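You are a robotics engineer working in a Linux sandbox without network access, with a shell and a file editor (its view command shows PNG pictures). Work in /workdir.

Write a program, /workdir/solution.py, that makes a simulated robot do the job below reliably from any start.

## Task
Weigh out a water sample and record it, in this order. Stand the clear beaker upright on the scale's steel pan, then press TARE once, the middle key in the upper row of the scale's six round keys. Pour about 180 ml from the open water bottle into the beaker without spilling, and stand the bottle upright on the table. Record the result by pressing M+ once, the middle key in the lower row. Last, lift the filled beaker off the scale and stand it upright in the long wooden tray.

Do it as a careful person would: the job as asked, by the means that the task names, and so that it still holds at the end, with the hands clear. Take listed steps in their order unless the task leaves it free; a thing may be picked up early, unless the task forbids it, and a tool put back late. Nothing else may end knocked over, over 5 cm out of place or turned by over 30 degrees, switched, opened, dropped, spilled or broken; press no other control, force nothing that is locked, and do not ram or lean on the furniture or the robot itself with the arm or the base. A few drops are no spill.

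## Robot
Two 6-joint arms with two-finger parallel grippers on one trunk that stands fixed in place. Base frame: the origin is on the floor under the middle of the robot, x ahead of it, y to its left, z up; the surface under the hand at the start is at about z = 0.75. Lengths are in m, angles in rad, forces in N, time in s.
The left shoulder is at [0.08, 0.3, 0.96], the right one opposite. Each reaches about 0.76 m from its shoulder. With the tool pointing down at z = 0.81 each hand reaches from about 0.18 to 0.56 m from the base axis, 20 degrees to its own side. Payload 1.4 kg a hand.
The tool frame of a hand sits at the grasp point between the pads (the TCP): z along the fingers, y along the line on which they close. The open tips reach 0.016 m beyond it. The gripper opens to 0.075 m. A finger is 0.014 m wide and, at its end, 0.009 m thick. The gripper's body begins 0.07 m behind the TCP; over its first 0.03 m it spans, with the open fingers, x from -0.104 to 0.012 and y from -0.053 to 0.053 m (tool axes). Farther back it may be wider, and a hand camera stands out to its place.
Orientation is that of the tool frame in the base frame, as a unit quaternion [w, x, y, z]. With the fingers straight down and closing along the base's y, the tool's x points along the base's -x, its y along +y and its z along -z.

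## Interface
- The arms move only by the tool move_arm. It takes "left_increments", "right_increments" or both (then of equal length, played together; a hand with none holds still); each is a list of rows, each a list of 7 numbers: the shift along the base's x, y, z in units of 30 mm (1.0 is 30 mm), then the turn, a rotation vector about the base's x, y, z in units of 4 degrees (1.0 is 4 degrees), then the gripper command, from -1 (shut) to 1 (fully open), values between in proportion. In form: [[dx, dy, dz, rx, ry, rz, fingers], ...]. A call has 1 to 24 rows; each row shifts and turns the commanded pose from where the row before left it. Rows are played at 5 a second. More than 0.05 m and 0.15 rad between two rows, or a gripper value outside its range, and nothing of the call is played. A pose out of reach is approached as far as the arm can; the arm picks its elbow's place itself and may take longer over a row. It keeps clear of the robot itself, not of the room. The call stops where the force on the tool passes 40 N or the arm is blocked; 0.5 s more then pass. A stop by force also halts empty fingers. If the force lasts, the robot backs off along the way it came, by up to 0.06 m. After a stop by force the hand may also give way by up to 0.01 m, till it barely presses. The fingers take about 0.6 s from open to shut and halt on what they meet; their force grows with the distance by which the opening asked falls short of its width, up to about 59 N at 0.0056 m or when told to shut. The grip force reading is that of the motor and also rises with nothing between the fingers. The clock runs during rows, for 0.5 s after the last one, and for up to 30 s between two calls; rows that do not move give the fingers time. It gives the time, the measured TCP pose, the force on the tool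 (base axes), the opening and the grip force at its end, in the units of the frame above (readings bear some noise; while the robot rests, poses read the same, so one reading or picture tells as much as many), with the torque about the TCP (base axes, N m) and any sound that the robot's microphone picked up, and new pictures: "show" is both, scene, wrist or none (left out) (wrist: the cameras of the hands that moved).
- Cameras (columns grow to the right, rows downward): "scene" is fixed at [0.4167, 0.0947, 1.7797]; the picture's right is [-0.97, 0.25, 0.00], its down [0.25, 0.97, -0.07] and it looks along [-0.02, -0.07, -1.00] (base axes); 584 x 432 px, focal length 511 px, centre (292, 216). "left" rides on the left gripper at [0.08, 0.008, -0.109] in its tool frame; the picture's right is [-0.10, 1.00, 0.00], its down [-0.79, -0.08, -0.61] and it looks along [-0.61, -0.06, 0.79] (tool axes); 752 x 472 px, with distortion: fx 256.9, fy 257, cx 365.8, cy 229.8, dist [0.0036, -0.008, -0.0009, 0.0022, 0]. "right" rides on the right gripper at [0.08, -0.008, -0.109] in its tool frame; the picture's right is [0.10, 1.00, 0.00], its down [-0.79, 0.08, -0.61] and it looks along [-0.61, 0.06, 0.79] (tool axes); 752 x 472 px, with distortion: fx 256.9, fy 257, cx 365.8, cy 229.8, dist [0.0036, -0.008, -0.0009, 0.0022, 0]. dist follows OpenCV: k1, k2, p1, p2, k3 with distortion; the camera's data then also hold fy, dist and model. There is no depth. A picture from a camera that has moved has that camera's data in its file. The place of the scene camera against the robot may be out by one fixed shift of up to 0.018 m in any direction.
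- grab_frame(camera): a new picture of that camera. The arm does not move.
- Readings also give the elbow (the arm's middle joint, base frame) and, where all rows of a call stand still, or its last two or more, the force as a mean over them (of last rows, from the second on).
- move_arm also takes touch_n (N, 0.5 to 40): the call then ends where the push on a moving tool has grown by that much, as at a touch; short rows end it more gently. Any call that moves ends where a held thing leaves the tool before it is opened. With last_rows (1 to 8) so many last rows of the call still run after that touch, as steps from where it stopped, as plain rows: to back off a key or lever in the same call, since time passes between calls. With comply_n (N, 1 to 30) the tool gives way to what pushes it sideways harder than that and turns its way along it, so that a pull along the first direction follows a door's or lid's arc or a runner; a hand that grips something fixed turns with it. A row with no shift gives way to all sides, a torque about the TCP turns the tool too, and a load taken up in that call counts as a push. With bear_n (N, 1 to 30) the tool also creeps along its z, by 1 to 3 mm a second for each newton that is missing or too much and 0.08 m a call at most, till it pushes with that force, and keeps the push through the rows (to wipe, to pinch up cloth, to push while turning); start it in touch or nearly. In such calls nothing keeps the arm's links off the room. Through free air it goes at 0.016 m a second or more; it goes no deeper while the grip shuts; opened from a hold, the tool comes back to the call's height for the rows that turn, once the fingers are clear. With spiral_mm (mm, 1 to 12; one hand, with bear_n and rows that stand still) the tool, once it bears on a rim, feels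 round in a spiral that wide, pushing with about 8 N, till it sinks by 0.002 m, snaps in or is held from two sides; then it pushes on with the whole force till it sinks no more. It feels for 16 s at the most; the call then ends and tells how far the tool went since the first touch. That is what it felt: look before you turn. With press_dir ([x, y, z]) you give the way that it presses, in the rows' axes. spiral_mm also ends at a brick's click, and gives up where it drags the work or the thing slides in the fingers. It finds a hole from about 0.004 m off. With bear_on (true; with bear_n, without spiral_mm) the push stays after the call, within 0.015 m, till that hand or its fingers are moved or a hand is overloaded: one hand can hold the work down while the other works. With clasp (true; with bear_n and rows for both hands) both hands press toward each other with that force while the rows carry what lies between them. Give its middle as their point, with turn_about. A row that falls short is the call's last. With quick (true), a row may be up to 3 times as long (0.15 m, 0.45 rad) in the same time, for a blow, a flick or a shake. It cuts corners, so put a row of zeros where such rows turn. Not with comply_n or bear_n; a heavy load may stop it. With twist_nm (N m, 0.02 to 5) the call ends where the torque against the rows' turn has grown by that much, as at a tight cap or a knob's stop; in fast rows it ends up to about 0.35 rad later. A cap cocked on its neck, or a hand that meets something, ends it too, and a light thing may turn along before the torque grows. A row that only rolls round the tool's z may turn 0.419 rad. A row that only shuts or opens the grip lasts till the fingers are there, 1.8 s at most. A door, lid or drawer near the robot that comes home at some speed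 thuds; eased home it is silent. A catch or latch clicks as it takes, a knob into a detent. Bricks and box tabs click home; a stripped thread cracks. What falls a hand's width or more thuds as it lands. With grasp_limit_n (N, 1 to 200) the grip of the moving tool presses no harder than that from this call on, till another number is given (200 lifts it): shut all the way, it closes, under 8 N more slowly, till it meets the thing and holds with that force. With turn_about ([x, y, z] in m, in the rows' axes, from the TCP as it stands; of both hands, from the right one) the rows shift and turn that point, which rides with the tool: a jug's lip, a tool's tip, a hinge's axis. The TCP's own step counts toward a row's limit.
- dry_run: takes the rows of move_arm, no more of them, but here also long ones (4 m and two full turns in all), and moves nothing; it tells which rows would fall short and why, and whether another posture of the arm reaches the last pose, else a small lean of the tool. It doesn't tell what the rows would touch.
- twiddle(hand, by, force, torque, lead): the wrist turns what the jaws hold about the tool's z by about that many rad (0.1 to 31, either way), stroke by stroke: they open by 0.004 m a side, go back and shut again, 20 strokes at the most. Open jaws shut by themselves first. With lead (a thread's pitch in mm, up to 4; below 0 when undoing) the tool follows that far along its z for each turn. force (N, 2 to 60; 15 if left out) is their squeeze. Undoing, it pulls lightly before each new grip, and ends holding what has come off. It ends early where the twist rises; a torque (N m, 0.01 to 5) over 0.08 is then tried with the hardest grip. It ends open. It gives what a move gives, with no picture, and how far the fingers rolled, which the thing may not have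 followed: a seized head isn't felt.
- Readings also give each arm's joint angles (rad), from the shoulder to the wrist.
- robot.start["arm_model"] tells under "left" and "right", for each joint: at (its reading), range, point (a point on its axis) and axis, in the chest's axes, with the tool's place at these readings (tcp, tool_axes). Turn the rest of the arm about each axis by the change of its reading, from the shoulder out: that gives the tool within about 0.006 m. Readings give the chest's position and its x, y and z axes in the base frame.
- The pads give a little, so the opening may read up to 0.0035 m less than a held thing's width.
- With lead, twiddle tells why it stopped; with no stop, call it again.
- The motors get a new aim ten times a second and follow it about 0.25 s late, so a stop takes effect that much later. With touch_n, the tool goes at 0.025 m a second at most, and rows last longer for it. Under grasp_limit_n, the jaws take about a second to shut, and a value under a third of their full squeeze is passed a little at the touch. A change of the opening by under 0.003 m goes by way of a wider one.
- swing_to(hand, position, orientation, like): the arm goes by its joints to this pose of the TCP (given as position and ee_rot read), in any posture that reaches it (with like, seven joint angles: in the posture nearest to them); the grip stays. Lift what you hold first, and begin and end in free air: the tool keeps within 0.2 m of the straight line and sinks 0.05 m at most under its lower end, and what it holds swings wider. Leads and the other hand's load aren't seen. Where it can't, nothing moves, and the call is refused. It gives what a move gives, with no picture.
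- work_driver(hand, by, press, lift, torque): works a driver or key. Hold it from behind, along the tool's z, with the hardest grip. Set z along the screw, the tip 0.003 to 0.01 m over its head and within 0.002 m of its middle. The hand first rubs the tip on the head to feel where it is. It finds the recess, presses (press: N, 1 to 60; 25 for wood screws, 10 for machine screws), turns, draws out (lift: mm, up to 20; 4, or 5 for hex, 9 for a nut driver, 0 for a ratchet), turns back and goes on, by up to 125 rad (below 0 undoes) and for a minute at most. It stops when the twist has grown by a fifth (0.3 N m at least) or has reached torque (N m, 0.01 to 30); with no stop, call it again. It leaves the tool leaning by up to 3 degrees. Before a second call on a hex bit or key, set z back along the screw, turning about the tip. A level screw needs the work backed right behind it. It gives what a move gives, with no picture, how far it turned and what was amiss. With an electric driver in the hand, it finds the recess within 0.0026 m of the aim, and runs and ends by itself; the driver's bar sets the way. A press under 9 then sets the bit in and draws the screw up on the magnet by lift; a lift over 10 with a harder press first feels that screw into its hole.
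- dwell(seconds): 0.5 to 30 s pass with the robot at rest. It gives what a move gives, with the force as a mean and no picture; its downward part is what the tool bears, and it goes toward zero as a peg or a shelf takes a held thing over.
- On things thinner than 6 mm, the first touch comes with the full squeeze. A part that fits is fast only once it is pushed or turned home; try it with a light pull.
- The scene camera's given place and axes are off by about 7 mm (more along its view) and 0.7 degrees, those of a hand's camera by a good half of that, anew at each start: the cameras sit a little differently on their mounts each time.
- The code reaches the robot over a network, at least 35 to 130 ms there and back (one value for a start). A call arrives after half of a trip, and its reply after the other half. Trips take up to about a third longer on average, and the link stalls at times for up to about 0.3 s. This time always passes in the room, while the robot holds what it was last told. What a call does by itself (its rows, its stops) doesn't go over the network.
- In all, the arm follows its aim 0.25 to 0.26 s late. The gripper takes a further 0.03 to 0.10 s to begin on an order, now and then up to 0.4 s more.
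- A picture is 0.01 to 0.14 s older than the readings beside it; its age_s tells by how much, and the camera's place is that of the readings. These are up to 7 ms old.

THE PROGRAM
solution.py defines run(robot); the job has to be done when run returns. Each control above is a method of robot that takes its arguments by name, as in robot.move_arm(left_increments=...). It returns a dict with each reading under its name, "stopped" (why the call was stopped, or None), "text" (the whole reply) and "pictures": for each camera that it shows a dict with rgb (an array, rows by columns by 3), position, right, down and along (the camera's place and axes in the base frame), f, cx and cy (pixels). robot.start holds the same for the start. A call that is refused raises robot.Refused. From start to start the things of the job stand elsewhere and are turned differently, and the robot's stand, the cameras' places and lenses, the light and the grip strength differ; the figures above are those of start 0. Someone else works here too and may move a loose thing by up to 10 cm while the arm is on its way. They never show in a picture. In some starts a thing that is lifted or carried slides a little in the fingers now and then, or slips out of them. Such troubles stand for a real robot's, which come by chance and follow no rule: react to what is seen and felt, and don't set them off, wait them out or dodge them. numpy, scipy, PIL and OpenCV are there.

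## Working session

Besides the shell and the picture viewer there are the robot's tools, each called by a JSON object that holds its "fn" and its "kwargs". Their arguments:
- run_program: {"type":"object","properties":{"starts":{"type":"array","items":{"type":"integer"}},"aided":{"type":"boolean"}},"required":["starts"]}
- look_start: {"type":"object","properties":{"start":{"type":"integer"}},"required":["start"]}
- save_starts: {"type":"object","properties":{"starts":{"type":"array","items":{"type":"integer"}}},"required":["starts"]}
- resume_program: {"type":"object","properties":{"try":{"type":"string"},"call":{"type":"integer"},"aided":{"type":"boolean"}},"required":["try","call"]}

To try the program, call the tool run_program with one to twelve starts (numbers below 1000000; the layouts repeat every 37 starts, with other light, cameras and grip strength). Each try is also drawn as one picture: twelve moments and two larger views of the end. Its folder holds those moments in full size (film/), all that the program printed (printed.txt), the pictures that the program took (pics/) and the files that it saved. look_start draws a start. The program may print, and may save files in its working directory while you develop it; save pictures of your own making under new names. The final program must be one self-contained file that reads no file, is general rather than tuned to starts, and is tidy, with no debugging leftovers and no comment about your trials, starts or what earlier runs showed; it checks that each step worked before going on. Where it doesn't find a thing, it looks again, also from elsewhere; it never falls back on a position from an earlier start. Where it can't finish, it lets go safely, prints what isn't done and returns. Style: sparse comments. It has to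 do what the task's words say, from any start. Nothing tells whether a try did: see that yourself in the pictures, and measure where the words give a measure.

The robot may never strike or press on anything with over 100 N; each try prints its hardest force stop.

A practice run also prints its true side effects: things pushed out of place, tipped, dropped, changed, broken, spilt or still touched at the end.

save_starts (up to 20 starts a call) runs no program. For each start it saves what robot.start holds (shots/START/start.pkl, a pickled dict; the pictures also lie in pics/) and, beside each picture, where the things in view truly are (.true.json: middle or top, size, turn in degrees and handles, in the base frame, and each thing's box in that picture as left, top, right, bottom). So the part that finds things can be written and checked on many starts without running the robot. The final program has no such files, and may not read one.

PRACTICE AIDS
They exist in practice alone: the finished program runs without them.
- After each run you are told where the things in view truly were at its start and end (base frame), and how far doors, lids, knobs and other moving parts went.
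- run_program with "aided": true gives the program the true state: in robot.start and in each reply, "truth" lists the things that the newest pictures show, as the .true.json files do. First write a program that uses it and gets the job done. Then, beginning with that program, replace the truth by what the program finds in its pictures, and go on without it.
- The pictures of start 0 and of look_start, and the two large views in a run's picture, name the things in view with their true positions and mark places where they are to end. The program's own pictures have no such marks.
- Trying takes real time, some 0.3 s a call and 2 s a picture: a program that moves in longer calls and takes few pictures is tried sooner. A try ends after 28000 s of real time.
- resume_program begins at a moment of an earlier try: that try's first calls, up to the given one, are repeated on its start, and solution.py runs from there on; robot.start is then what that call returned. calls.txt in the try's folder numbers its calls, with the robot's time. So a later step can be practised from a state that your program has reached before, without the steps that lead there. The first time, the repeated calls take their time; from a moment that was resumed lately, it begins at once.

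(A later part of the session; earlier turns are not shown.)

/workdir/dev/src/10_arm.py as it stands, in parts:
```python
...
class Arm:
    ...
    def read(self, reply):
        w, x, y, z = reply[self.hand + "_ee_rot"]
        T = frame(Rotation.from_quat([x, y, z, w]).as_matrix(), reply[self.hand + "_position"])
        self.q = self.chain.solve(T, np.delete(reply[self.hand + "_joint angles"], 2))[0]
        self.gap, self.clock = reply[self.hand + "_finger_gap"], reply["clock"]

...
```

{"fn": "run_program", "kwargs": {"starts": [113,114,115,116,117,118,119,120,121,122,123,124]}}

```text
start 113: the program ran to its end; ended at 350 s after 234 calls; force stops 0; side effects: none; picture: runs/030_start113/film.png
truly, at the start (base frame, m): lab beaker middle [0.608, -0.073, 0.797], turned 78.0 degrees; weighing surface top [0.638, 0.177, 0.857], turned 0.0 degrees; tare key middle [0.7, 0.047, 0.821], slid to -0.0 (shut 0.0, open 0.001); water bottle middle [0.444, -0.088, 0.856], turned -70.0 degrees; work table top [0.857, -0.2, 0.75], turned 0.0 degrees; memory plus key middle [0.695, 0.032, 0.809], slid to -0.0 (shut 0.0, open 0.001); weight tray top [0.59, -0.21, 0.756], turned 0.0 degrees; steel weighing bowl middle [0.5, -0.35, 0.774], turned 0.0 degrees; scale power switch middle [0.52, 0.141, 0.805], turned to 12.0 degrees (shut -12.0, open 12.0); wooden weight tray middle [0.59, -0.21, 0.758], turned 0.0 degrees; steel scale pan middle [0.638, 0.177, 0.851], turned 0.0 degrees; ballast tub middle [0.578, -0.512, 0.793], turned 28.0 degrees; bench scale middle [0.638, 0.151, 0.802], turned 0.0 degrees; nut middle [0.753, -0.337, 0.758], turned 13.0 degrees; soup spoon middle [0.675, -0.55, 0.759], turned 79.0 degrees; nut middle [0.763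, -0.351, 0.758], turned 31.0 degrees
truly, at the end (base frame, m): lab beaker middle [0.585, -0.205, 0.803], turned 65.0 degrees; weighing surface top [0.638, 0.177, 0.857], turned 0.0 degrees; water bottle middle [0.666, 0.384, 0.856], turned -74.0 degrees; work table top [0.857, -0.2, 0.75], turned 0.0 degrees; weight tray top [0.59, -0.21, 0.756], turned 0.0 degrees; steel weighing bowl middle [0.5, -0.35, 0.774], turned 0.0 degrees; wooden weight tray middle [0.59, -0.21, 0.758], turned 0.0 degrees; scale power switch middle [0.52, 0.141, 0.805], turned to 12.0 degrees (shut -12.0, open 12.0); steel scale pan middle [0.638, 0.177, 0.851], turned 0.0 degrees; ballast tub middle [0.578, -0.512, 0.793], turned 28.0 degrees; bench scale middle [0.638, 0.151, 0.802], turned 0.0 degrees; pieces key middle [0.677, 0.032, 0.809], slid to -0.0 (shut 0.0, open 0.001); nut middle [0.753, -0.337, 0.758], turned 13.0 degrees; zero key middle [0.682, 0.047, 0.821], slid to -0.0 (shut 0.0, open 0.001); nut middle [0.763, -0.351, 0.758], turned 31.0 degrees; nut middle [0.772, -0.346, 0.766], turned 17.0 degrees
truly, parts that move: tare key slides from 0 (shut) to 1 (open) mm: -0 at the start, -0 to 1.2 on the way, -0 at the end; memory plus key slides from 0 (shut) to 1 (open) mm: -0 at the start, -0 to 1.1 on the way, -0 at the end; scale power switch turns from -12 (shut) to 12 (open) degrees: 12 at the start, 12 to 12 on the way, 12 at the end; zero key slides from 0 (shut) to 1 (open) mm: -0 at the start, -0 to -0 on the way, -0 at the end; pieces key slides from 0 (shut) to 1 (open) mm: -0 at the start, -0 to -0 on the way, -0 at the end; cal key slides from 0 (shut) to 1 (open) mm: -0 at the start, -0 to -0 on the way, -0 at the end; weight case lid turns from 0 (shut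) to 105 (open) degrees: -0 at the start, -0 to -0 on the way, -0 at the end; unit key slides from 0 (shut) to 1 (open) mm: -0 at the start, -0 to -0 on the way, -0 at the end
Done: 179 g of water weighed out and recorded.

start 114: the program ran to its end; ended at 373 s after 235 calls; force stops 0; side effects: none; picture: runs/030_start114/film.png
truly, at the start (base frame, m): lab beaker middle [0.711, -0.042, 0.797], turned -99.0 degrees; weighing surface top [0.588, 0.227, 0.857], turned 0.0 degrees; tare key middle [0.65, 0.097, 0.821], slid to -0.0 (shut 0.0, open 0.001); water bottle middle [0.421, 0.103, 0.856], turned 91.0 degrees; memory plus key middle [0.645, 0.082, 0.809], slid to -0.0 (shut 0.0, open 0.001); weight tray top [0.54, -0.16, 0.756], turned 0.0 degrees; steel weighing bowl middle [0.45, -0.3, 0.774], turned 0.0 degrees; scale power switch middle [0.47, 0.191, 0.805], turned to 12.0 degrees (shut -12.0, open 12.0); steel scale pan middle [0.588, 0.227, 0.851], turned 0.0 degrees; bench scale middle [0.588, 0.201, 0.802], turned 0.0 degrees; ballast tub middle [0.528, -0.462, 0.793], turned 28.0 degrees; wooden weight tray middle [0.54, -0.16, 0.758], turned 0.0 degrees; soup spoon middle [0.625, -0.5, 0.759], turned 79.0 degrees; zero key middle [0.632, 0.097, 0.821], slid to -0.0 (shut 0.0, open 0.001); pieces key middle [0.627, 0.082, 0.809], slid to -0.0 (shut 0.0, open 0.001); nut middle [0.703, -0.287, 0.758], turned 13.0 degrees
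truly, at the end (base frame, m): lab beaker middle [0.531, -0.151, 0.803], turned -105.0 degrees; weighing surface top [0.588, 0.227, 0.857], turned 0.0 degrees; water bottle middle [0.615, 0.43, 0.856], turned 153.0 degrees; work table top [0.807, -0.15, 0.75], turned 0.0 degrees; weight tray top [0.54, -0.16, 0.756], turned 0.0 degrees; steel weighing bowl middle [0.45, -0.3, 0.774], turned 0.0 degrees; scale power switch middle [0.47, 0.191, 0.805], turned to 12.0 degrees (shut -12.0, open 12.0); wooden weight tray middle [0.54, -0.16, 0.758], turned 0.0 degrees; steel scale pan middle [0.588, 0.227, 0.851], turned 0.0 degrees; bench scale middle [0.588, 0.201, 0.802], turned 0.0 degrees; ballast tub middle [0.528, -0.462, 0.793], turned 28.0 degrees; nut middle [0.703, -0.287, 0.758], turned 13.0 degrees; nut middle [0.713, -0.301, 0.758], turned 31.0 degrees; nut middle [0.722, -0.296, 0.766], turned 17.0 degrees; yellow sample dish middle [0.72, -0.29, 0.763], turned 0.0 degrees; nut middle [0.722, -0.286, 0.758], turned 51.0 degrees
truly, parts that move: tare key slides from 0 (shut) to 1 (open) mm: -0 at the start, -0 to 1.1 on the way, -0 at the end; memory plus key slides from 0 (shut) to 1 (open) mm: -0 at the start, -0 to 1.1 on the way, -0 at the end; scale power switch turns from -12 (shut) to 12 (open) degrees: 12 at the start, 12 to 12 on the way, 12 at the end; zero key slides from 0 (shut) to 1 (open) mm: -0 at the start, -0 to -0 on the way, -0 at the end; pieces key slides from 0 (shut) to 1 (open) mm: -0 at the start, -0 to -0 on the way, -0 at the end; unit key slides from 0 (shut) to 1 (open) mm: -0 at the start, -0 to -0 on the way, -0 at the end; cal key slides from 0 (shut) to 1 (open) mm: -0 at the start, -0 to -0 on the way, -0 at the end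; weight case lid turns from 0 (shut) to 105 (open) degrees: -0 at the start, -0 to -0 on the way, -0 at the end
Done: 179 g of water weighed out and recorded.

start 115: the program ran to its end; ended at 378 s after 244 calls; force stops 0; side effects: none; picture: runs/030_start115/film.png
truly, at the start (base frame, m): lab beaker middle [0.727, -0.072, 0.797], turned -49.0 degrees; weighing surface top [0.588, 0.177, 0.857], turned 0.0 degrees; tare key middle [0.65, 0.047, 0.821], slid to -0.0 (shut 0.0, open 0.001); water bottle middle [0.376, -0.058, 0.856], turned 10.0 degrees; work table top [0.807, -0.2, 0.75], turned 0.0 degrees; memory plus key middle [0.645, 0.032, 0.809], slid to -0.0 (shut 0.0, open 0.001); weight tray top [0.458, -0.199, 0.756], turned -4.0 degrees; steel weighing bowl middle [0.45, -0.35, 0.774], turned 0.0 degrees; wooden weight tray middle [0.458, -0.199, 0.758], turned -4.0 degrees; scale power switch middle [0.47, 0.141, 0.805], turned to 12.0 degrees (shut -12.0, open 12.0); steel scale pan middle [0.588, 0.177, 0.851], turned 0.0 degrees; bench scale middle [0.588, 0.151, 0.802], turned 0.0 degrees; ballast tub middle [0.528, -0.512, 0.793], turned 28.0 degrees; nut middle [0.703, -0.337, 0.758], turned 13.0 degrees; soup spoon middle [0.625, -0.55, 0.759], turned 79.0 degrees; yellow sample dish middle [0.72, -0.34, 0.763], turned 0.0 degrees
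truly, at the end (base frame, m): lab beaker middle [0.455, -0.191, 0.803], turned -52.0 degrees; weighing surface top [0.588, 0.177, 0.857], turned 0.0 degrees; water bottle middle [0.625, 0.379, 0.856], turned 75.0 degrees; work table top [0.807, -0.2, 0.75], turned 0.0 degrees; weight tray top [0.458, -0.199, 0.756], turned -4.0 degrees; wooden weight tray middle [0.458, -0.199, 0.758], turned -4.0 degrees; scale power switch middle [0.47, 0.141, 0.805], turned to 12.0 degrees (shut -12.0, open 12.0); steel weighing bowl middle [0.45, -0.35, 0.774], turned 0.0 degrees; steel scale pan middle [0.588, 0.177, 0.851], turned 0.0 degrees; bench scale middle [0.588, 0.151, 0.802], turned 0.0 degrees; zero key middle [0.632, 0.047, 0.821], slid to -0.0 (shut 0.0, open 0.001); ballast tub middle [0.528, -0.512, 0.793], turned 28.0 degrees; nut middle [0.703, -0.337, 0.758], turned 13.0 degrees
truly, parts that move: tare key slides from 0 (shut) to 1 (open) mm: -0 at the start, -0 to 1.1 on the way, -0 at the end; memory plus key slides from 0 (shut) to 1 (open) mm: -0 at the start, -0 to 0.9 on the way, -0 at the end; scale power switch turns from -12 (shut) to 12 (open) degrees: 12 at the start, 12 to 12 on the way, 12 at the end; zero key slides from 0 (shut) to 1 (open) mm: -0 at the start, -0 to -0 on the way, -0 at the end; pieces key slides from 0 (shut) to 1 (open) mm: -0 at the start, -0 to -0 on the way, -0 at the end; cal key slides from 0 (shut) to 1 (open) mm: -0 at the start, -0 to -0 on the way, -0 at the end; unit key slides from 0 (shut) to 1 (open) mm: -0 at the start, -0 to -0 on the way, -0 at the end; weight case lid turns from 0 (shut) to 105 (open) degrees: -0 at the start, -0 to -0 on the way, -0 at the end
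Done: 178 g of water weighed out and recorded.

start 116: the program ran to its end; ended at 378 s after 238 calls; force stops 0; side effects: none; picture: runs/030_start116/film.png
truly, at the start (base frame, m): lab beaker middle [0.561, -0.006, 0.797], turned -6.0 degrees; weighing surface top [0.588, 0.227, 0.857], turned 0.0 degrees; tare key middle [0.65, 0.097, 0.821], slid to -0.0 (shut 0.0, open 0.001); water bottle middle [0.4, -0.018, 0.856], turned 15.0 degrees; work table top [0.807, -0.15, 0.75], turned 0.0 degrees; weight tray top [0.547, -0.147, 0.756], turned 178.0 degrees; steel weighing bowl middle [0.45, -0.3, 0.774], turned 0.0 degrees; scale power switch middle [0.47, 0.191, 0.805], turned to 12.0 degrees (shut -12.0, open 12.0); steel scale pan middle [0.588, 0.227, 0.851], turned 0.0 degrees; ballast tub middle [0.528, -0.462, 0.793], turned 28.0 degrees; bench scale middle [0.588, 0.201, 0.802], turned 0.0 degrees; wooden weight tray middle [0.547, -0.147, 0.758], turned 178.0 degrees; soup spoon middle [0.625, -0.5, 0.759], turned 79.0 degrees; zero key middle [0.632, 0.097, 0.821], slid to -0.0 (shut 0.0, open 0.001); nut middle [0.703, -0.287, 0.758], turned 13.0 degrees; nut middle [0.713, -0.301, 0.758], turned 31.0 degrees
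truly, at the end (base frame, m): lab beaker middle [0.536, -0.138, 0.803], turned -19.0 degrees; weighing surface top [0.588, 0.227, 0.857], turned 0.0 degrees; water bottle middle [0.619, 0.43, 0.856], turned 76.0 degrees; work table top [0.807, -0.15, 0.75], turned 0.0 degrees; weight tray top [0.547, -0.147, 0.756], turned 178.0 degrees; steel weighing bowl middle [0.45, -0.3, 0.774], turned 0.0 degrees; scale power switch middle [0.47, 0.191, 0.805], turned to 12.0 degrees (shut -12.0, open 12.0); wooden weight tray middle [0.547, -0.147, 0.758], turned 178.0 degrees; steel scale pan middle [0.588, 0.227, 0.851], turned 0.0 degrees; bench scale middle [0.588, 0.201, 0.802], turned 0.0 degrees; ballast tub middle [0.528, -0.462, 0.793], turned 28.0 degrees; pieces key middle [0.627, 0.082, 0.809], slid to -0.0 (shut 0.0, open 0.001); nut middle [0.703, -0.287, 0.758], turned 13.0 degrees; zero key middle [0.632, 0.097, 0.821], slid to -0.0 (shut 0.0, open 0.001); nut middle [0.713, -0.301, 0.758], turned 31.0 degrees; nut middle [0.722, -0.296, 0.766], turned 17.0 degrees
truly, parts that move: tare key slides from 0 (shut) to 1 (open) mm: -0 at the start, -0 to 1.1 on the way, -0 at the end; scale power switch turns from -12 (shut) to 12 (open) degrees: 12 at the start, 12 to 12 on the way, 12 at the end; zero key slides from 0 (shut) to 1 (open) mm: -0 at the start, -0 to -0 on the way, -0 at the end; unit key slides from 0 (shut) to 1 (open) mm: -0 at the start, -0 to -0 on the way, -0 at the end; memory plus key slides from 0 (shut) to 1 (open) mm: -0 at the start, -0 to 0.9 on the way, -0 at the end; pieces key slides from 0 (shut) to 1 (open) mm: -0 at the start, -0 to -0 on the way, -0 at the end; cal key slides from 0 (shut) to 1 (open) mm: -0 at the start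, -0 to -0 on the way, -0 at the end; weight case lid turns from 0 (shut) to 105 (open) degrees: -0 at the start, -0 to -0 on the way, -0 at the end
Done: 182 g of water weighed out and recorded.

start 117: the program ran to its end; ended at 355 s after 243 calls; force stops 0; side effects: none; picture: runs/030_start117/film.png
truly, at the start (base frame, m): lab beaker middle [0.619, -0.063, 0.797], turned 152.0 degrees; weighing surface top [0.588, 0.177, 0.857], turned 0.0 degrees; tare key middle [0.65, 0.047, 0.821], slid to -0.0 (shut 0.0, open 0.001); water bottle middle [0.388, 0.03, 0.856], turned -172.0 degrees; work table top [0.807, -0.2, 0.75], turned 0.0 degrees; memory plus key middle [0.645, 0.032, 0.809], slid to -0.0 (shut 0.0, open 0.001); weight tray top [0.54, -0.21, 0.756], turned 0.0 degrees; steel weighing bowl middle [0.45, -0.35, 0.774], turned 0.0 degrees; scale power switch middle [0.47, 0.141, 0.805], turned to 12.0 degrees (shut -12.0, open 12.0); wooden weight tray middle [0.54, -0.21, 0.758], turned 0.0 degrees; steel scale pan middle [0.588, 0.177, 0.851], turned 0.0 degrees; bench scale middle [0.588, 0.151, 0.802], turned 0.0 degrees; ballast tub middle [0.528, -0.512, 0.793], turned 28.0 degrees; nut middle [0.703, -0.337, 0.758], turned 13.0 degrees; soup spoon middle [0.625, -0.55, 0.759], turned 79.0 degrees; nut middle [0.713, -0.351, 0.758], turned 31.0 degrees
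truly, at the end (base frame, m): lab beaker middle [0.537, -0.205, 0.803], turned 144.0 degrees; weighing surface top [0.588, 0.177, 0.857], turned 0.0 degrees; tare key middle [0.65, 0.047, 0.821], slid to -0.0 (shut 0.0, open 0.001); water bottle middle [0.62, 0.38, 0.856], turned -111.0 degrees; work table top [0.807, -0.2, 0.75], turned 0.0 degrees; weight tray top [0.54, -0.21, 0.756], turned 0.0 degrees; steel weighing bowl middle [0.45, -0.35, 0.774], turned 0.0 degrees; wooden weight tray middle [0.54, -0.21, 0.758], turned 0.0 degrees; scale power switch middle [0.47, 0.141, 0.805], turned to 12.0 degrees (shut -12.0, open 12.0); steel scale pan middle [0.588, 0.177, 0.851], turned 0.0 degrees; bench scale middle [0.588, 0.151, 0.802], turned 0.0 degrees; ballast tub middle [0.528, -0.512, 0.793], turned 28.0 degrees; pieces key middle [0.627, 0.032, 0.809], slid to -0.0 (shut 0.0, open 0.001); nut middle [0.703, -0.337, 0.758], turned 13.0 degrees; zero key middle [0.632, 0.047, 0.821], slid to -0.0 (shut 0.0, open 0.001); nut middle [0.713, -0.351, 0.758], turned 31.0 degrees
truly, parts that move: tare key slides from 0 (shut) to 1 (open) mm: -0 at the start, -0 to 1.1 on the way, -0 at the end; memory plus key slides from 0 (shut) to 1 (open) mm: -0 at the start, -0 to 1.1 on the way, -0 at the end; scale power switch turns from -12 (shut) to 12 (open) degrees: 12 at the start, 12 to 12 on the way, 12 at the end; zero key slides from 0 (shut) to 1 (open) mm: -0 at the start, -0 to -0 on the way, -0 at the end; pieces key slides from 0 (shut) to 1 (open) mm: -0 at the start, -0 to -0 on the way, -0 at the end; unit key slides from 0 (shut) to 1 (open) mm: -0 at the start, -0 to -0 on the way, -0 at the end; cal key slides from 0 (shut) to 1 (open) mm: -0 at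 the start, -0 to -0 on the way, -0 at the end; weight case lid turns from 0 (shut) to 105 (open) degrees: -0 at the start, -0 to -0 on the way, -0 at the end
Done: 179 g of water weighed out and recorded.

start 118: the program ran to its end; ended at 381 s after 242 calls; force stops 0; side effects: none; picture: runs/030_start118/film.png
truly, at the start (base frame, m): lab beaker middle [0.687, -0.165, 0.797], turned -97.0 degrees; weighing surface top [0.588, 0.177, 0.857], turned 0.0 degrees; tare key middle [0.65, 0.047, 0.821], slid to -0.0 (shut 0.0, open 0.001); water bottle middle [0.476, -0.07, 0.856], turned -25.0 degrees; work table top [0.807, -0.2, 0.75], turned 0.0 degrees; memory plus key middle [0.645, 0.032, 0.809], slid to -0.0 (shut 0.0, open 0.001); weight tray top [0.468, -0.202, 0.756], turned 177.0 degrees; steel weighing bowl middle [0.45, -0.35, 0.774], turned 0.0 degrees; wooden weight tray middle [0.468, -0.202, 0.758], turned 177.0 degrees; scale power switch middle [0.47, 0.141, 0.805], turned to 12.0 degrees (shut -12.0, open 12.0); steel scale pan middle [0.588, 0.177, 0.851], turned 0.0 degrees; bench scale middle [0.588, 0.151, 0.802], turned 0.0 degrees; ballast tub middle [0.528, -0.512, 0.793], turned 28.0 degrees; nut middle [0.703, -0.337, 0.758], turned 13.0 degrees; nut middle [0.713, -0.351, 0.758], turned 31.0 degrees; zero key middle [0.632, 0.047, 0.821], slid to -0.0 (shut 0.0, open 0.001)
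truly, at the end (base frame, m): lab beaker middle [0.46, -0.192, 0.803], turned -95.0 degrees; weighing surface top [0.588, 0.177, 0.857], turned 0.0 degrees; water bottle middle [0.63, 0.372, 0.856], turned -17.0 degrees; work table top [0.807, -0.2, 0.75], turned 0.0 degrees; weight tray top [0.468, -0.202, 0.756], turned 177.0 degrees; wooden weight tray middle [0.468, -0.202, 0.758], turned 177.0 degrees; steel weighing bowl middle [0.45, -0.35, 0.774], turned 0.0 degrees; scale power switch middle [0.47, 0.141, 0.805], turned to 12.0 degrees (shut -12.0, open 12.0); steel scale pan middle [0.588, 0.177, 0.851], turned 0.0 degrees; bench scale middle [0.588, 0.151, 0.802], turned 0.0 degrees; ballast tub middle [0.528, -0.512, 0.793], turned 28.0 degrees; zero key middle [0.632, 0.047, 0.821], slid to -0.0 (shut 0.0, open 0.001)
truly, parts that move: tare key slides from 0 (shut) to 1 (open) mm: -0 at the start, -0 to 1.1 on the way, -0 at the end; memory plus key slides from 0 (shut) to 1 (open) mm: -0 at the start, -0 to 1.1 on the way, -0 at the end; scale power switch turns from -12 (shut) to 12 (open) degrees: 12 at the start, 12 to 12 on the way, 12 at the end; zero key slides from 0 (shut) to 1 (open) mm: -0 at the start, -0 to -0 on the way, -0 at the end; pieces key slides from 0 (shut) to 1 (open) mm: -0 at the start, -0 to -0 on the way, -0 at the end; cal key slides from 0 (shut) to 1 (open) mm: -0 at the start, -0 to -0 on the way, -0 at the end; unit key slides from 0 (shut) to 1 (open) mm: -0 at the start, -0 to -0 on the way, -0 at the end; weight case lid turns from 0 (shut) to 105 (open) degrees: -0 at the start, -0 to -0 on the way, -0 at the end
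Done: 179 g of water weighed out and recorded.

start 119: the program ran to its end; ended at 367 s after 236 calls; force stops 0; side effects: none; picture: runs/030_start119/film.png
truly, at the start (base frame, m): lab beaker middle [0.525, -0.061, 0.797], turned 12.0 degrees; weighing surface top [0.588, 0.177, 0.857], turned 0.0 degrees; tare key middle [0.65, 0.047, 0.821], slid to -0.0 (shut 0.0, open 0.001); water bottle middle [0.379, 0.022, 0.856], turned -11.0 degrees; work table top [0.807, -0.2, 0.75], turned 0.0 degrees; memory plus key middle [0.645, 0.032, 0.809], slid to -0.0 (shut 0.0, open 0.001); weight tray top [0.54, -0.21, 0.756], turned 0.0 degrees; steel weighing bowl middle [0.45, -0.35, 0.774], turned 0.0 degrees; scale power switch middle [0.47, 0.141, 0.805], turned to 12.0 degrees (shut -12.0, open 12.0); wooden weight tray middle [0.54, -0.21, 0.758], turned 0.0 degrees; steel scale pan middle [0.588, 0.177, 0.851], turned 0.0 degrees; bench scale middle [0.588, 0.151, 0.802], turned 0.0 degrees; ballast tub middle [0.528, -0.512, 0.793], turned 28.0 degrees; nut middle [0.703, -0.337, 0.758], turned 13.0 degrees; soup spoon middle [0.625, -0.55, 0.759], turned 79.0 degrees; nut middle [0.713, -0.351, 0.758], turned 31.0 degrees
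truly, at the end (base frame, m): lab beaker middle [0.533, -0.204, 0.803], turned -4.0 degrees; weighing surface top [0.588, 0.177, 0.857], turned 0.0 degrees; tare key middle [0.65, 0.047, 0.821], slid to -0.0 (shut 0.0, open 0.001); water bottle middle [0.617, 0.378, 0.856], turned 51.0 degrees; work table top [0.807, -0.2, 0.75], turned 0.0 degrees; weight tray top [0.54, -0.21, 0.756], turned 0.0 degrees; steel weighing bowl middle [0.45, -0.35, 0.774], turned 0.0 degrees; wooden weight tray middle [0.54, -0.21, 0.758], turned 0.0 degrees; scale power switch middle [0.47, 0.141, 0.805], turned to 12.0 degrees (shut -12.0, open 12.0); steel scale pan middle [0.588, 0.177, 0.851], turned 0.0 degrees; bench scale middle [0.588, 0.151, 0.802], turned 0.0 degrees; ballast tub middle [0.528, -0.512, 0.793], turned 28.0 degrees; pieces key middle [0.627, 0.032, 0.809], slid to -0.0 (shut 0.0, open 0.001); nut middle [0.703, -0.337, 0.758], turned 13.0 degrees; zero key middle [0.632, 0.047, 0.821], slid to -0.0 (shut 0.0, open 0.001); nut middle [0.713, -0.351, 0.758], turned 31.0 degrees
truly, parts that move: tare key slides from 0 (shut) to 1 (open) mm: -0 at the start, -0 to 1.1 on the way, -0 at the end; memory plus key slides from 0 (shut) to 1 (open) mm: -0 at the start, -0 to 0.8 on the way, -0 at the end; scale power switch turns from -12 (shut) to 12 (open) degrees: 12 at the start, 12 to 12 on the way, 12 at the end; zero key slides from 0 (shut) to 1 (open) mm: -0 at the start, -0 to -0 on the way, -0 at the end; pieces key slides from 0 (shut) to 1 (open) mm: -0 at the start, -0 to -0 on the way, -0 at the end; cal key slides from 0 (shut) to 1 (open) mm: -0 at the start, -0 to -0 on the way, -0 at the end; unit key slides from 0 (shut) to 1 (open) mm: -0 at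 the start, -0 to -0 on the way, -0 at the end; weight case lid turns from 0 (shut) to 105 (open) degrees: -0 at the start, -0 to -0 on the way, -0 at the end
Done: 177 g of water weighed out and recorded.

start 120: the program ran to its end; ended at 412 s after 268 calls; force stops 0; side effects: none; picture: runs/030_start120/film.png
truly, at the start (base frame, m): lab beaker middle [0.515, -0.085, 0.797], turned -117.0 degrees; weighing surface top [0.538, 0.177, 0.857], turned 0.0 degrees; tare key middle [0.6, 0.047, 0.821], slid to -0.0 (shut 0.0, open 0.001); water bottle middle [0.369, 0.045, 0.856], turned -7.0 degrees; work table top [0.757, -0.2, 0.75], turned 0.0 degrees; memory plus key middle [0.595, 0.032, 0.809], slid to -0.0 (shut 0.0, open 0.001); weight tray top [0.49, -0.21, 0.756], turned 0.0 degrees; steel weighing bowl middle [0.4, -0.35, 0.774], turned 0.0 degrees; scale power switch middle [0.42, 0.141, 0.805], turned to 12.0 degrees (shut -12.0, open 12.0); wooden weight tray middle [0.49, -0.21, 0.758], turned 0.0 degrees; steel scale pan middle [0.538, 0.177, 0.851], turned 0.0 degrees; bench scale middle [0.538, 0.151, 0.802], turned 0.0 degrees; ballast tub middle [0.478, -0.512, 0.793], turned 28.0 degrees; nut middle [0.653, -0.337, 0.758], turned 13.0 degrees; nut middle [0.663, -0.351, 0.758], turned 31.0 degrees; nut middle [0.672, -0.346, 0.766], turned 17.0 degrees
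truly, at the end (base frame, m): lab beaker middle [0.488, -0.213, 0.803], turned -130.0 degrees; weighing surface top [0.538, 0.177, 0.857], turned 0.0 degrees; tare key middle [0.6, 0.047, 0.821], slid to -0.0 (shut 0.0, open 0.001); water bottle middle [0.571, 0.375, 0.856], turned 50.0 degrees; work table top [0.757, -0.2, 0.75], turned 0.0 degrees; memory plus key middle [0.595, 0.032, 0.809], slid to -0.0 (shut 0.0, open 0.001); weight tray top [0.49, -0.21, 0.756], turned 0.0 degrees; steel weighing bowl middle [0.4, -0.35, 0.774], turned 0.0 degrees; steel scale pan middle [0.538, 0.177, 0.851], turned 0.0 degrees; wooden weight tray middle [0.49, -0.21, 0.758], turned 0.0 degrees; scale power switch middle [0.42, 0.141, 0.805], turned to 12.0 degrees (shut -12.0, open 12.0); bench scale middle [0.538, 0.151, 0.802], turned 0.0 degrees; ballast tub middle [0.478, -0.512, 0.793], turned 28.0 degrees; zero key middle [0.582, 0.047, 0.821], slid to -0.0 (shut 0.0, open 0.001); nut middle [0.653, -0.337, 0.758], turned 13.0 degrees; pieces key middle [0.577, 0.032, 0.809], slid to -0.0 (shut 0.0, open 0.001)
truly, parts that move: tare key slides from 0 (shut) to 1 (open) mm: -0 at the start, -0 to 0.8 on the way, -0 at the end; memory plus key slides from 0 (shut) to 1 (open) mm: -0 at the start, -0 to 0.7 on the way, -0 at the end; scale power switch turns from -12 (shut) to 12 (open) degrees: 12 at the start, 12 to 12 on the way, 12 at the end; zero key slides from 0 (shut) to 1 (open) mm: -0 at the start, -0 to -0 on the way, -0 at the end; pieces key slides from 0 (shut) to 1 (open) mm: -0 at the start, -0 to -0 on the way, -0 at the end; cal key slides from 0 (shut) to 1 (open) mm: -0 at the start, -0 to -0 on the way, -0 at the end; unit key slides from 0 (shut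) to 1 (open) mm: -0 at the start, -0 to -0 on the way, -0 at the end; weight case lid turns from 0 (shut) to 105 (open) degrees: -0 at the start, -0 to -0 on the way, -0 at the end
Setback: the bottle has slipped.
Done: 180 g of water weighed out and recorded.

start 121: the program ran to its end; ended at 359 s after 236 calls; force stops 0; side effects: none; picture: runs/030_start121/film.png
truly, at the start (base frame, m): lab beaker middle [0.628, -0.062, 0.797], turned 51.0 degrees; weighing surface top [0.638, 0.177, 0.857], turned 0.0 degrees; tare key middle [0.7, 0.047, 0.821], slid to -0.0 (shut 0.0, open 0.001); water bottle middle [0.462, -0.075, 0.856], turned -91.0 degrees; work table top [0.857, -0.2, 0.75], turned 0.0 degrees; weight tray top [0.62, -0.196, 0.756], turned 178.0 degrees; steel weighing bowl middle [0.5, -0.35, 0.774], turned 0.0 degrees; scale power switch middle [0.52, 0.141, 0.805], turned to 12.0 degrees (shut -12.0, open 12.0); steel scale pan middle [0.638, 0.177, 0.851], turned 0.0 degrees; wooden weight tray middle [0.62, -0.196, 0.758], turned 178.0 degrees; ballast tub middle [0.578, -0.512, 0.793], turned 28.0 degrees; bench scale middle [0.638, 0.151, 0.802], turned 0.0 degrees; soup spoon middle [0.675, -0.55, 0.759], turned 79.0 degrees; zero key middle [0.682, 0.047, 0.821], slid to -0.0 (shut 0.0, open 0.001); yellow sample dish middle [0.77, -0.34, 0.763], turned 0.0 degrees; nut middle [0.772, -0.346, 0.766], turned 17.0 degrees
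truly, at the end (base frame, m): lab beaker middle [0.61, -0.19, 0.803], turned 38.0 degrees; weighing surface top [0.638, 0.177, 0.857], turned 0.0 degrees; tare key middle [0.7, 0.047, 0.821], slid to -0.0 (shut 0.0, open 0.001); water bottle middle [0.668, 0.379, 0.856], turned -92.0 degrees; work table top [0.857, -0.2, 0.75], turned 0.0 degrees; memory plus key middle [0.695, 0.032, 0.809], slid to -0.0 (shut 0.0, open 0.001); weight tray top [0.62, -0.196, 0.756], turned 178.0 degrees; steel weighing bowl middle [0.5, -0.35, 0.774], turned 0.0 degrees; wooden weight tray middle [0.62, -0.196, 0.758], turned 178.0 degrees; scale power switch middle [0.52, 0.141, 0.805], turned to 12.0 degrees (shut -12.0, open 12.0); steel scale pan middle [0.638, 0.177, 0.851], turned 0.0 degrees; pieces key middle [0.677, 0.032, 0.809], slid to -0.0 (shut 0.0, open 0.001); zero key middle [0.682, 0.047, 0.821], slid to -0.0 (shut 0.0, open 0.001); ballast tub middle [0.578, -0.512, 0.793], turned 28.0 degrees; nut middle [0.753, -0.337, 0.758], turned 13.0 degrees; cal key middle [0.713, 0.032, 0.809], slid to -0.0 (shut 0.0, open 0.001)
truly, parts that move: tare key slides from 0 (shut) to 1 (open) mm: -0 at the start, -0 to 0.5 on the way, -0 at the end; scale power switch turns from -12 (shut) to 12 (open) degrees: 12 at the start, 12 to 12 on the way, 12 at the end; zero key slides from 0 (shut) to 1 (open) mm: -0 at the start, -0 to -0 on the way, -0 at the end; unit key slides from 0 (shut) to 1 (open) mm: -0 at the start, -0 to -0 on the way, -0 at the end; weight case lid turns from 0 (shut) to 105 (open) degrees: -0 at the start, -0 to -0 on the way, -0 at the end; memory plus key slides from 0 (shut) to 1 (open) mm: -0 at the start, -0 to 0.4 on the way, -0 at the end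; pieces key slides from 0 (shut) to 1 (open) mm: -0 at the start, -0 to -0 on the way, -0 at the end; cal key slides from 0 (shut) to 1 (open) mm: -0 at the start, -0 to -0 on the way, -0 at the end
Done: 183 g of water weighed out and recorded.

start 122: the program ran to its end; ended at 357 s after 236 calls; force stops 0; side effects: none; picture: runs/030_start122/film.png
truly, at the start (base frame, m): lab beaker middle [0.654, -0.023, 0.797], turned 77.0 degrees; weighing surface top [0.588, 0.227, 0.857], turned 0.0 degrees; tare key middle [0.65, 0.097, 0.821], slid to -0.0 (shut 0.0, open 0.001); water bottle middle [0.404, 0.116, 0.856], turned -80.0 degrees; memory plus key middle [0.645, 0.082, 0.809], slid to -0.0 (shut 0.0, open 0.001); weight tray top [0.54, -0.16, 0.756], turned 0.0 degrees; steel weighing bowl middle [0.45, -0.3, 0.774], turned 0.0 degrees; scale power switch middle [0.47, 0.191, 0.805], turned to 12.0 degrees (shut -12.0, open 12.0); steel scale pan middle [0.588, 0.227, 0.851], turned 0.0 degrees; bench scale middle [0.588, 0.201, 0.802], turned 0.0 degrees; ballast tub middle [0.528, -0.462, 0.793], turned 28.0 degrees; wooden weight tray middle [0.54, -0.16, 0.758], turned 0.0 degrees; zero key middle [0.632, 0.097, 0.821], slid to -0.0 (shut 0.0, open 0.001); pieces key middle [0.627, 0.082, 0.809], slid to -0.0 (shut 0.0, open 0.001); nut middle [0.713, -0.301, 0.758], turned 31.0 degrees; unit key middle [0.668, 0.097, 0.821], slid to -0.0 (shut 0.0, open 0.001)
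truly, at the end (base frame, m): lab beaker middle [0.545, -0.163, 0.803], turned 61.0 degrees; weighing surface top [0.588, 0.227, 0.857], turned 0.0 degrees; water bottle middle [0.622, 0.426, 0.856], turned -15.0 degrees; work table top [0.807, -0.15, 0.75], turned 0.0 degrees; weight tray top [0.54, -0.16, 0.756], turned 0.0 degrees; steel weighing bowl middle [0.45, -0.3, 0.774], turned 0.0 degrees; scale power switch middle [0.47, 0.191, 0.805], turned to 12.0 degrees (shut -12.0, open 12.0); wooden weight tray middle [0.54, -0.16, 0.758], turned 0.0 degrees; steel scale pan middle [0.588, 0.227, 0.851], turned 0.0 degrees; bench scale middle [0.588, 0.201, 0.802], turned 0.0 degrees; ballast tub middle [0.528, -0.462, 0.793], turned 28.0 degrees; nut middle [0.703, -0.287, 0.758], turned 13.0 degrees; pieces key middle [0.627, 0.082, 0.809], slid to -0.0 (shut 0.0, open 0.001); nut middle [0.713, -0.301, 0.758], turned 31.0 degrees; nut middle [0.722, -0.296, 0.766], turned 17.0 degrees; yellow sample dish middle [0.72, -0.29, 0.763], turned 0.0 degrees
truly, parts that move: tare key slides from 0 (shut) to 1 (open) mm: -0 at the start, -0 to 1.1 on the way, -0 at the end; memory plus key slides from 0 (shut) to 1 (open) mm: -0 at the start, -0 to 1.1 on the way, -0 at the end; scale power switch turns from -12 (shut) to 12 (open) degrees: 12 at the start, 12 to 12 on the way, 12 at the end; zero key slides from 0 (shut) to 1 (open) mm: -0 at the start, -0 to -0 on the way, -0 at the end; pieces key slides from 0 (shut) to 1 (open) mm: -0 at the start, -0 to -0 on the way, -0 at the end; unit key slides from 0 (shut) to 1 (open) mm: -0 at the start, -0 to -0 on the way, -0 at the end; cal key slides from 0 (shut) to 1 (open) mm: -0 at the start, -0 to -0 on the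 way, -0 at the end; weight case lid turns from 0 (shut) to 105 (open) degrees: -0 at the start, -0 to -0 on the way, -0 at the end
Done: 178 g of water weighed out and recorded.

start 123: the program ran to its end; ended at 360 s after 235 calls; force stops 0; side effects: none; picture: runs/030_start123/film.png
truly, at the start (base frame, m): lab beaker middle [0.65, -0.083, 0.797], turned 42.0 degrees; weighing surface top [0.588, 0.177, 0.857], turned 0.0 degrees; tare key middle [0.65, 0.047, 0.821], slid to -0.0 (shut 0.0, open 0.001); water bottle middle [0.392, 0.082, 0.856], turned -128.0 degrees; work table top [0.807, -0.2, 0.75], turned 0.0 degrees; memory plus key middle [0.645, 0.032, 0.809], slid to -0.0 (shut 0.0, open 0.001); weight tray top [0.54, -0.21, 0.756], turned 0.0 degrees; steel weighing bowl middle [0.45, -0.35, 0.774], turned 0.0 degrees; scale power switch middle [0.47, 0.141, 0.805], turned to 12.0 degrees (shut -12.0, open 12.0); wooden weight tray middle [0.54, -0.21, 0.758], turned 0.0 degrees; steel scale pan middle [0.588, 0.177, 0.851], turned 0.0 degrees; bench scale middle [0.588, 0.151, 0.802], turned 0.0 degrees; ballast tub middle [0.528, -0.512, 0.793], turned 28.0 degrees; nut middle [0.703, -0.337, 0.758], turned 13.0 degrees; nut middle [0.713, -0.351, 0.758], turned 31.0 degrees; yellow sample dish middle [0.72, -0.34, 0.763], turned 0.0 degrees
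truly, at the end (base frame, m): lab beaker middle [0.534, -0.203, 0.803], turned 26.0 degrees; weighing surface top [0.588, 0.177, 0.857], turned 0.0 degrees; tare key middle [0.65, 0.047, 0.821], slid to -0.0 (shut 0.0, open 0.001); water bottle middle [0.624, 0.377, 0.856], turned -70.0 degrees; work table top [0.807, -0.2, 0.75], turned 0.0 degrees; weight tray top [0.54, -0.21, 0.756], turned 0.0 degrees; steel weighing bowl middle [0.45, -0.35, 0.774], turned 0.0 degrees; wooden weight tray middle [0.54, -0.21, 0.758], turned 0.0 degrees; scale power switch middle [0.47, 0.141, 0.805], turned to 12.0 degrees (shut -12.0, open 12.0); steel scale pan middle [0.588, 0.177, 0.851], turned 0.0 degrees; bench scale middle [0.588, 0.151, 0.802], turned 0.0 degrees; ballast tub middle [0.528, -0.512, 0.793], turned 28.0 degrees; pieces key middle [0.627, 0.032, 0.809], slid to -0.0 (shut 0.0, open 0.001); nut middle [0.703, -0.337, 0.758], turned 13.0 degrees; zero key middle [0.632, 0.047, 0.821], slid to -0.0 (shut 0.0, open 0.001); nut middle [0.713, -0.351, 0.758], turned 31.0 degrees
truly, parts that move: tare key slides from 0 (shut) to 1 (open) mm: -0 at the start, -0 to 1.1 on the way, -0 at the end; memory plus key slides from 0 (shut) to 1 (open) mm: -0 at the start, -0 to 1.2 on the way, -0 at the end; scale power switch turns from -12 (shut) to 12 (open) degrees: 12 at the start, 12 to 12 on the way, 12 at the end; zero key slides from 0 (shut) to 1 (open) mm: -0 at the start, -0 to -0 on the way, -0 at the end; pieces key slides from 0 (shut) to 1 (open) mm: -0 at the start, -0 to -0 on the way, -0 at the end; cal key slides from 0 (shut) to 1 (open) mm: -0 at the start, -0 to -0 on the way, -0 at the end; unit key slides from 0 (shut) to 1 (open) mm: -0 at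 the start, -0 to -0 on the way, -0 at the end; weight case lid turns from 0 (shut) to 105 (open) degrees: -0 at the start, -0 to -0 on the way, -0 at the end
Done: 178 g of water weighed out and recorded.

start 124: the program ran to its end; ended at 367 s after 239 calls; force stops 0; side effects: none; picture: runs/030_start124/film.png
truly, at the start (base frame, m): lab beaker middle [0.517, -0.067, 0.797], turned -93.0 degrees; weighing surface top [0.538, 0.177, 0.857], turned 0.0 degrees; tare key middle [0.6, 0.047, 0.821], slid to -0.0 (shut 0.0, open 0.001); water bottle middle [0.375, -0.084, 0.856], turned -41.0 degrees; work table top [0.757, -0.2, 0.75], turned 0.0 degrees; memory plus key middle [0.595, 0.032, 0.809], slid to -0.0 (shut 0.0, open 0.001); weight tray top [0.49, -0.21, 0.756], turned 0.0 degrees; steel weighing bowl middle [0.4, -0.35, 0.774], turned 0.0 degrees; scale power switch middle [0.42, 0.141, 0.805], turned to 12.0 degrees (shut -12.0, open 12.0); wooden weight tray middle [0.49, -0.21, 0.758], turned 0.0 degrees; steel scale pan middle [0.538, 0.177, 0.851], turned 0.0 degrees; bench scale middle [0.538, 0.151, 0.802], turned 0.0 degrees; ballast tub middle [0.478, -0.512, 0.793], turned 28.0 degrees; nut middle [0.653, -0.337, 0.758], turned 13.0 degrees; nut middle [0.663, -0.351, 0.758], turned 31.0 degrees; nut middle [0.672, -0.346, 0.766], turned 17.0 degrees
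truly, at the end (base frame, m): lab beaker middle [0.488, -0.201, 0.803], turned -107.0 degrees; weighing surface top [0.538, 0.177, 0.857], turned 0.0 degrees; tare key middle [0.6, 0.047, 0.821], slid to -0.0 (shut 0.0, open 0.001); water bottle middle [0.56, 0.381, 0.856], turned 11.0 degrees; work table top [0.757, -0.2, 0.75], turned 0.0 degrees; weight tray top [0.49, -0.21, 0.756], turned 0.0 degrees; steel weighing bowl middle [0.4, -0.35, 0.774], turned 0.0 degrees; steel scale pan middle [0.538, 0.177, 0.851], turned 0.0 degrees; wooden weight tray middle [0.49, -0.21, 0.758], turned 0.0 degrees; scale power switch middle [0.42, 0.141, 0.805], turned to 12.0 degrees (shut -12.0, open 12.0); bench scale middle [0.538, 0.151, 0.802], turned 0.0 degrees; ballast tub middle [0.478, -0.512, 0.793], turned 28.0 degrees; nut middle [0.653, -0.337, 0.758], turned 13.0 degrees; zero key middle [0.582, 0.047, 0.821], slid to -0.0 (shut 0.0, open 0.001); pieces key middle [0.577, 0.032, 0.809], slid to -0.0 (shut 0.0, open 0.001); nut middle [0.663, -0.351, 0.758], turned 31.0 degrees
truly, parts that move: tare key slides from 0 (shut) to 1 (open) mm: -0 at the start, -0 to 1.1 on the way, -0 at the end; memory plus key slides from 0 (shut) to 1 (open) mm: -0 at the start, -0 to 1.1 on the way, -0 at the end; scale power switch turns from -12 (shut) to 12 (open) degrees: 12 at the start, 12 to 12 on the way, 12 at the end; zero key slides from 0 (shut) to 1 (open) mm: -0 at the start, -0 to -0 on the way, -0 at the end; pieces key slides from 0 (shut) to 1 (open) mm: -0 at the start, -0 to -0 on the way, -0 at the end; cal key slides from 0 (shut) to 1 (open) mm: -0 at the start, -0 to -0 on the way, -0 at the end; unit key slides from 0 (shut) to 1 (open) mm: -0 at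 the start, -0 to -0 on the way, -0 at the end; weight case lid turns from 0 (shut) to 105 (open) degrees: -0 at the start, -0 to -0 on the way, -0 at the end
Done: 179 g of water weighed out and recorded.
```

```bash
cd /workdir; grep -n -i -E "click|setback" runs/017_start45/out.txt | cut -c1-200 | head -30; echo; grep -n -i -E "click|setback" runs/017_start48/out.txt | cut -c1-200 | head; echo; python - <<'E'
import re
L=open('runs/030_start121/calls.txt').read().split('\n')
print(';'.join(L[88:125])); print(); print(';'.join(L[172:208]))
E
ls runs/030_start121/pics | grep png | tr '\n' ' '
```

```text
136:[102 179s] tip [-2.14 -1.52  1.7 ] {} clicks 0
138:[104 180s] tip [-2.1  -1.54  1.64] {} clicks 0
140:[106 182s] tip [-2.11 -1.57  1.59] {} clicks 0
159:[121 199s] tip [-0.2  -2.39  1.78] {} clicks 0
161:[123 200s] tip [-0.17 -2.45  1.72] {} clicks 0
163:[125 202s] tip [-0.16 -2.47  1.64] {} clicks 0
166:[127 206s] clicks 0
171:[132 210s] SETBACK the display did not go to zero
193:[147 230s] tip [-2.13  1.2   1.07] {} clicks 0
195:[149 232s] tip [-2.11  1.15  1.03] {} clicks 0
197:[151 233s] tip [-2.1   1.16  0.96] {} clicks 0
215:[165 249s] tip [-2.66 -0.11  1.09] {} clicks 0
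217:[167 250s] tip [-2.61 -0.12  1.01] {} clicks 0
219:[169 252s] tip [-2.65 -0.16  0.98] {} clicks 0
222:[171 256s] clicks 0
227:[176 259s] SETBACK the display did not go to zero

130:[97 174s] SETBACK the keys cannot be seen
147:[110 189s] tip [-2.4   0.1   3.06] {} clicks 0
149:[112 191s] tip [-2.36  0.09  2.98] {} clicks 0
151:[114 193s] tip [-2.34  0.08  2.91] {} clicks 0
154:[116 196s] clicks 0
159:[121 200s] SETBACK the display did not go to zero
185:[140 224s] tip [-4.13 -2.2   2.47] {} clicks 0
187:[142 226s] tip [-4.1  -2.26  2.37] {} clicks 0
189:[144 228s] tip [-4.1  -2.29  2.33] {} clicks 0
208:[159 244s] tip [-0.82 -0.54  2.58] {'tare key': 0.0001} clicks 0

89 175.6 s move_arm;90 177.1 s move_arm;91 179.9 s move_arm;92 180.0 s grab_frame;93 180.5 s grab_frame;94 181.7 s dwell;95 181.8 s grab_frame;96 183.0 s move_arm;97 183.1 s grab_frame;98 183.6 s grab_frame;99 184.8 s grab_frame;100 185.9 s dwell;101 186.0 s grab_frame;102 188.0 s move_arm;103 188.1 s grab_frame;104 191.9 s move_arm;105 191.9 s grab_frame;106 192.2 s grab_frame;107 197.8 s move_arm;108 197.9 s grab_frame;109 201.1 s move_arm;110 201.1 s grab_frame;111 201.4 s grab_frame;112 203.4 s move_arm;113 203.4 s grab_frame;114 203.5 s grab_frame;115 203.7 s grab_frame;116 205.7 s move_arm;117 205.8 s grab_frame;118 205.8 s grab_frame;119 206.1 s grab_frame;120 208.2 s move_arm;121 208.2 s grab_frame;122 208.3 s grab_frame;123 208.6 s grab_frame;124 210.8 s move_arm;125 210.8 s grab_frame

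173 250.9 s move_arm;174 253.1 s move_arm;175 255.2 s move_arm;176 256.8 s move_arm;177 256.8 s grab_frame;178 259.2 s move_arm;179 259.2 s grab_frame;180 259.7 s grab_frame;181 261.0 s grab_frame;182 262.2 s dwell;183 262.2 s grab_frame;184 264.8 s move_arm;185 266.7 s move_arm;186 266.8 s grab_frame;187 269.4 s move_arm;188 270.4 s move_arm;189 271.4 s move_arm;190 271.5 s grab_frame;191 273.9 s move_arm;192 274.9 s move_arm;193 275.9 s move_arm;194 276.0 s grab_frame;195 278.6 s move_arm;196 278.7 s grab_frame;197 280.7 s move_arm;198 282.1 s move_arm;199 283.7 s move_arm;200 288.5 s move_arm;201 288.6 s grab_frame;202 291.1 s move_arm;203 291.2 s grab_frame;204 296.1 s move_arm;205 296.1 s grab_frame;206 300.1 s move_arm;207 303.5 s move_arm;208 303.6 s grab_frame
000_left.png 000_right.png 000_scene.png 005_right.png 007_right.png 010_right.png 012_right.png 015_right.png 017_left.png 020_left.png 022_left.png 025_left.png 027_left.png 030_left.png 032_left.png 035_left.png 037_left.png 042_left.png 044_left.png 047_left.png 051_left.png 060_left.png 065_left.png 068_right.png 070_right.png 073_right.png 075_right.png 093_right.png 094_right.png 095_right.png 098_right.png 101_right.png 105_right.png 107_right.png 113_right.png 114_right.png 116_right.png 118_right.png 119_right.png 120_right.png 122_right.png 124_left.png 127_left.png 128_right.png 130_left.png 132_left.png 133_right.png 136_right.png 137_left.png 138_right.png 140_right.png 141_left.png 142_right.png 144_right.png 145_left.png 146_right.png 148_right.png 149_left.png 150_right.png 152_right.png 153_left.png 154_right.png 157_right.png 158_left.png 159_right.png 161_right.png 163_right.png 165_right.png 167_right.png 169_right.png 171_right.png 173_right.png 175_right.png 177_right.png 179_right.png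 182_right.png 184_right.png 186_right.png 188_right.png 190_right.png 193_left.png 204_left.png 206_right.png 207_right.png 208_right.png 210_right.png 214_right.png 218_right.png 222_right.png 224_right.png 230_right.png 232_right.png 234_left.png 238_right.png 240_right.png 242_right.png 244_right.png 254_left.png 258_left.png 268_right.png 
```

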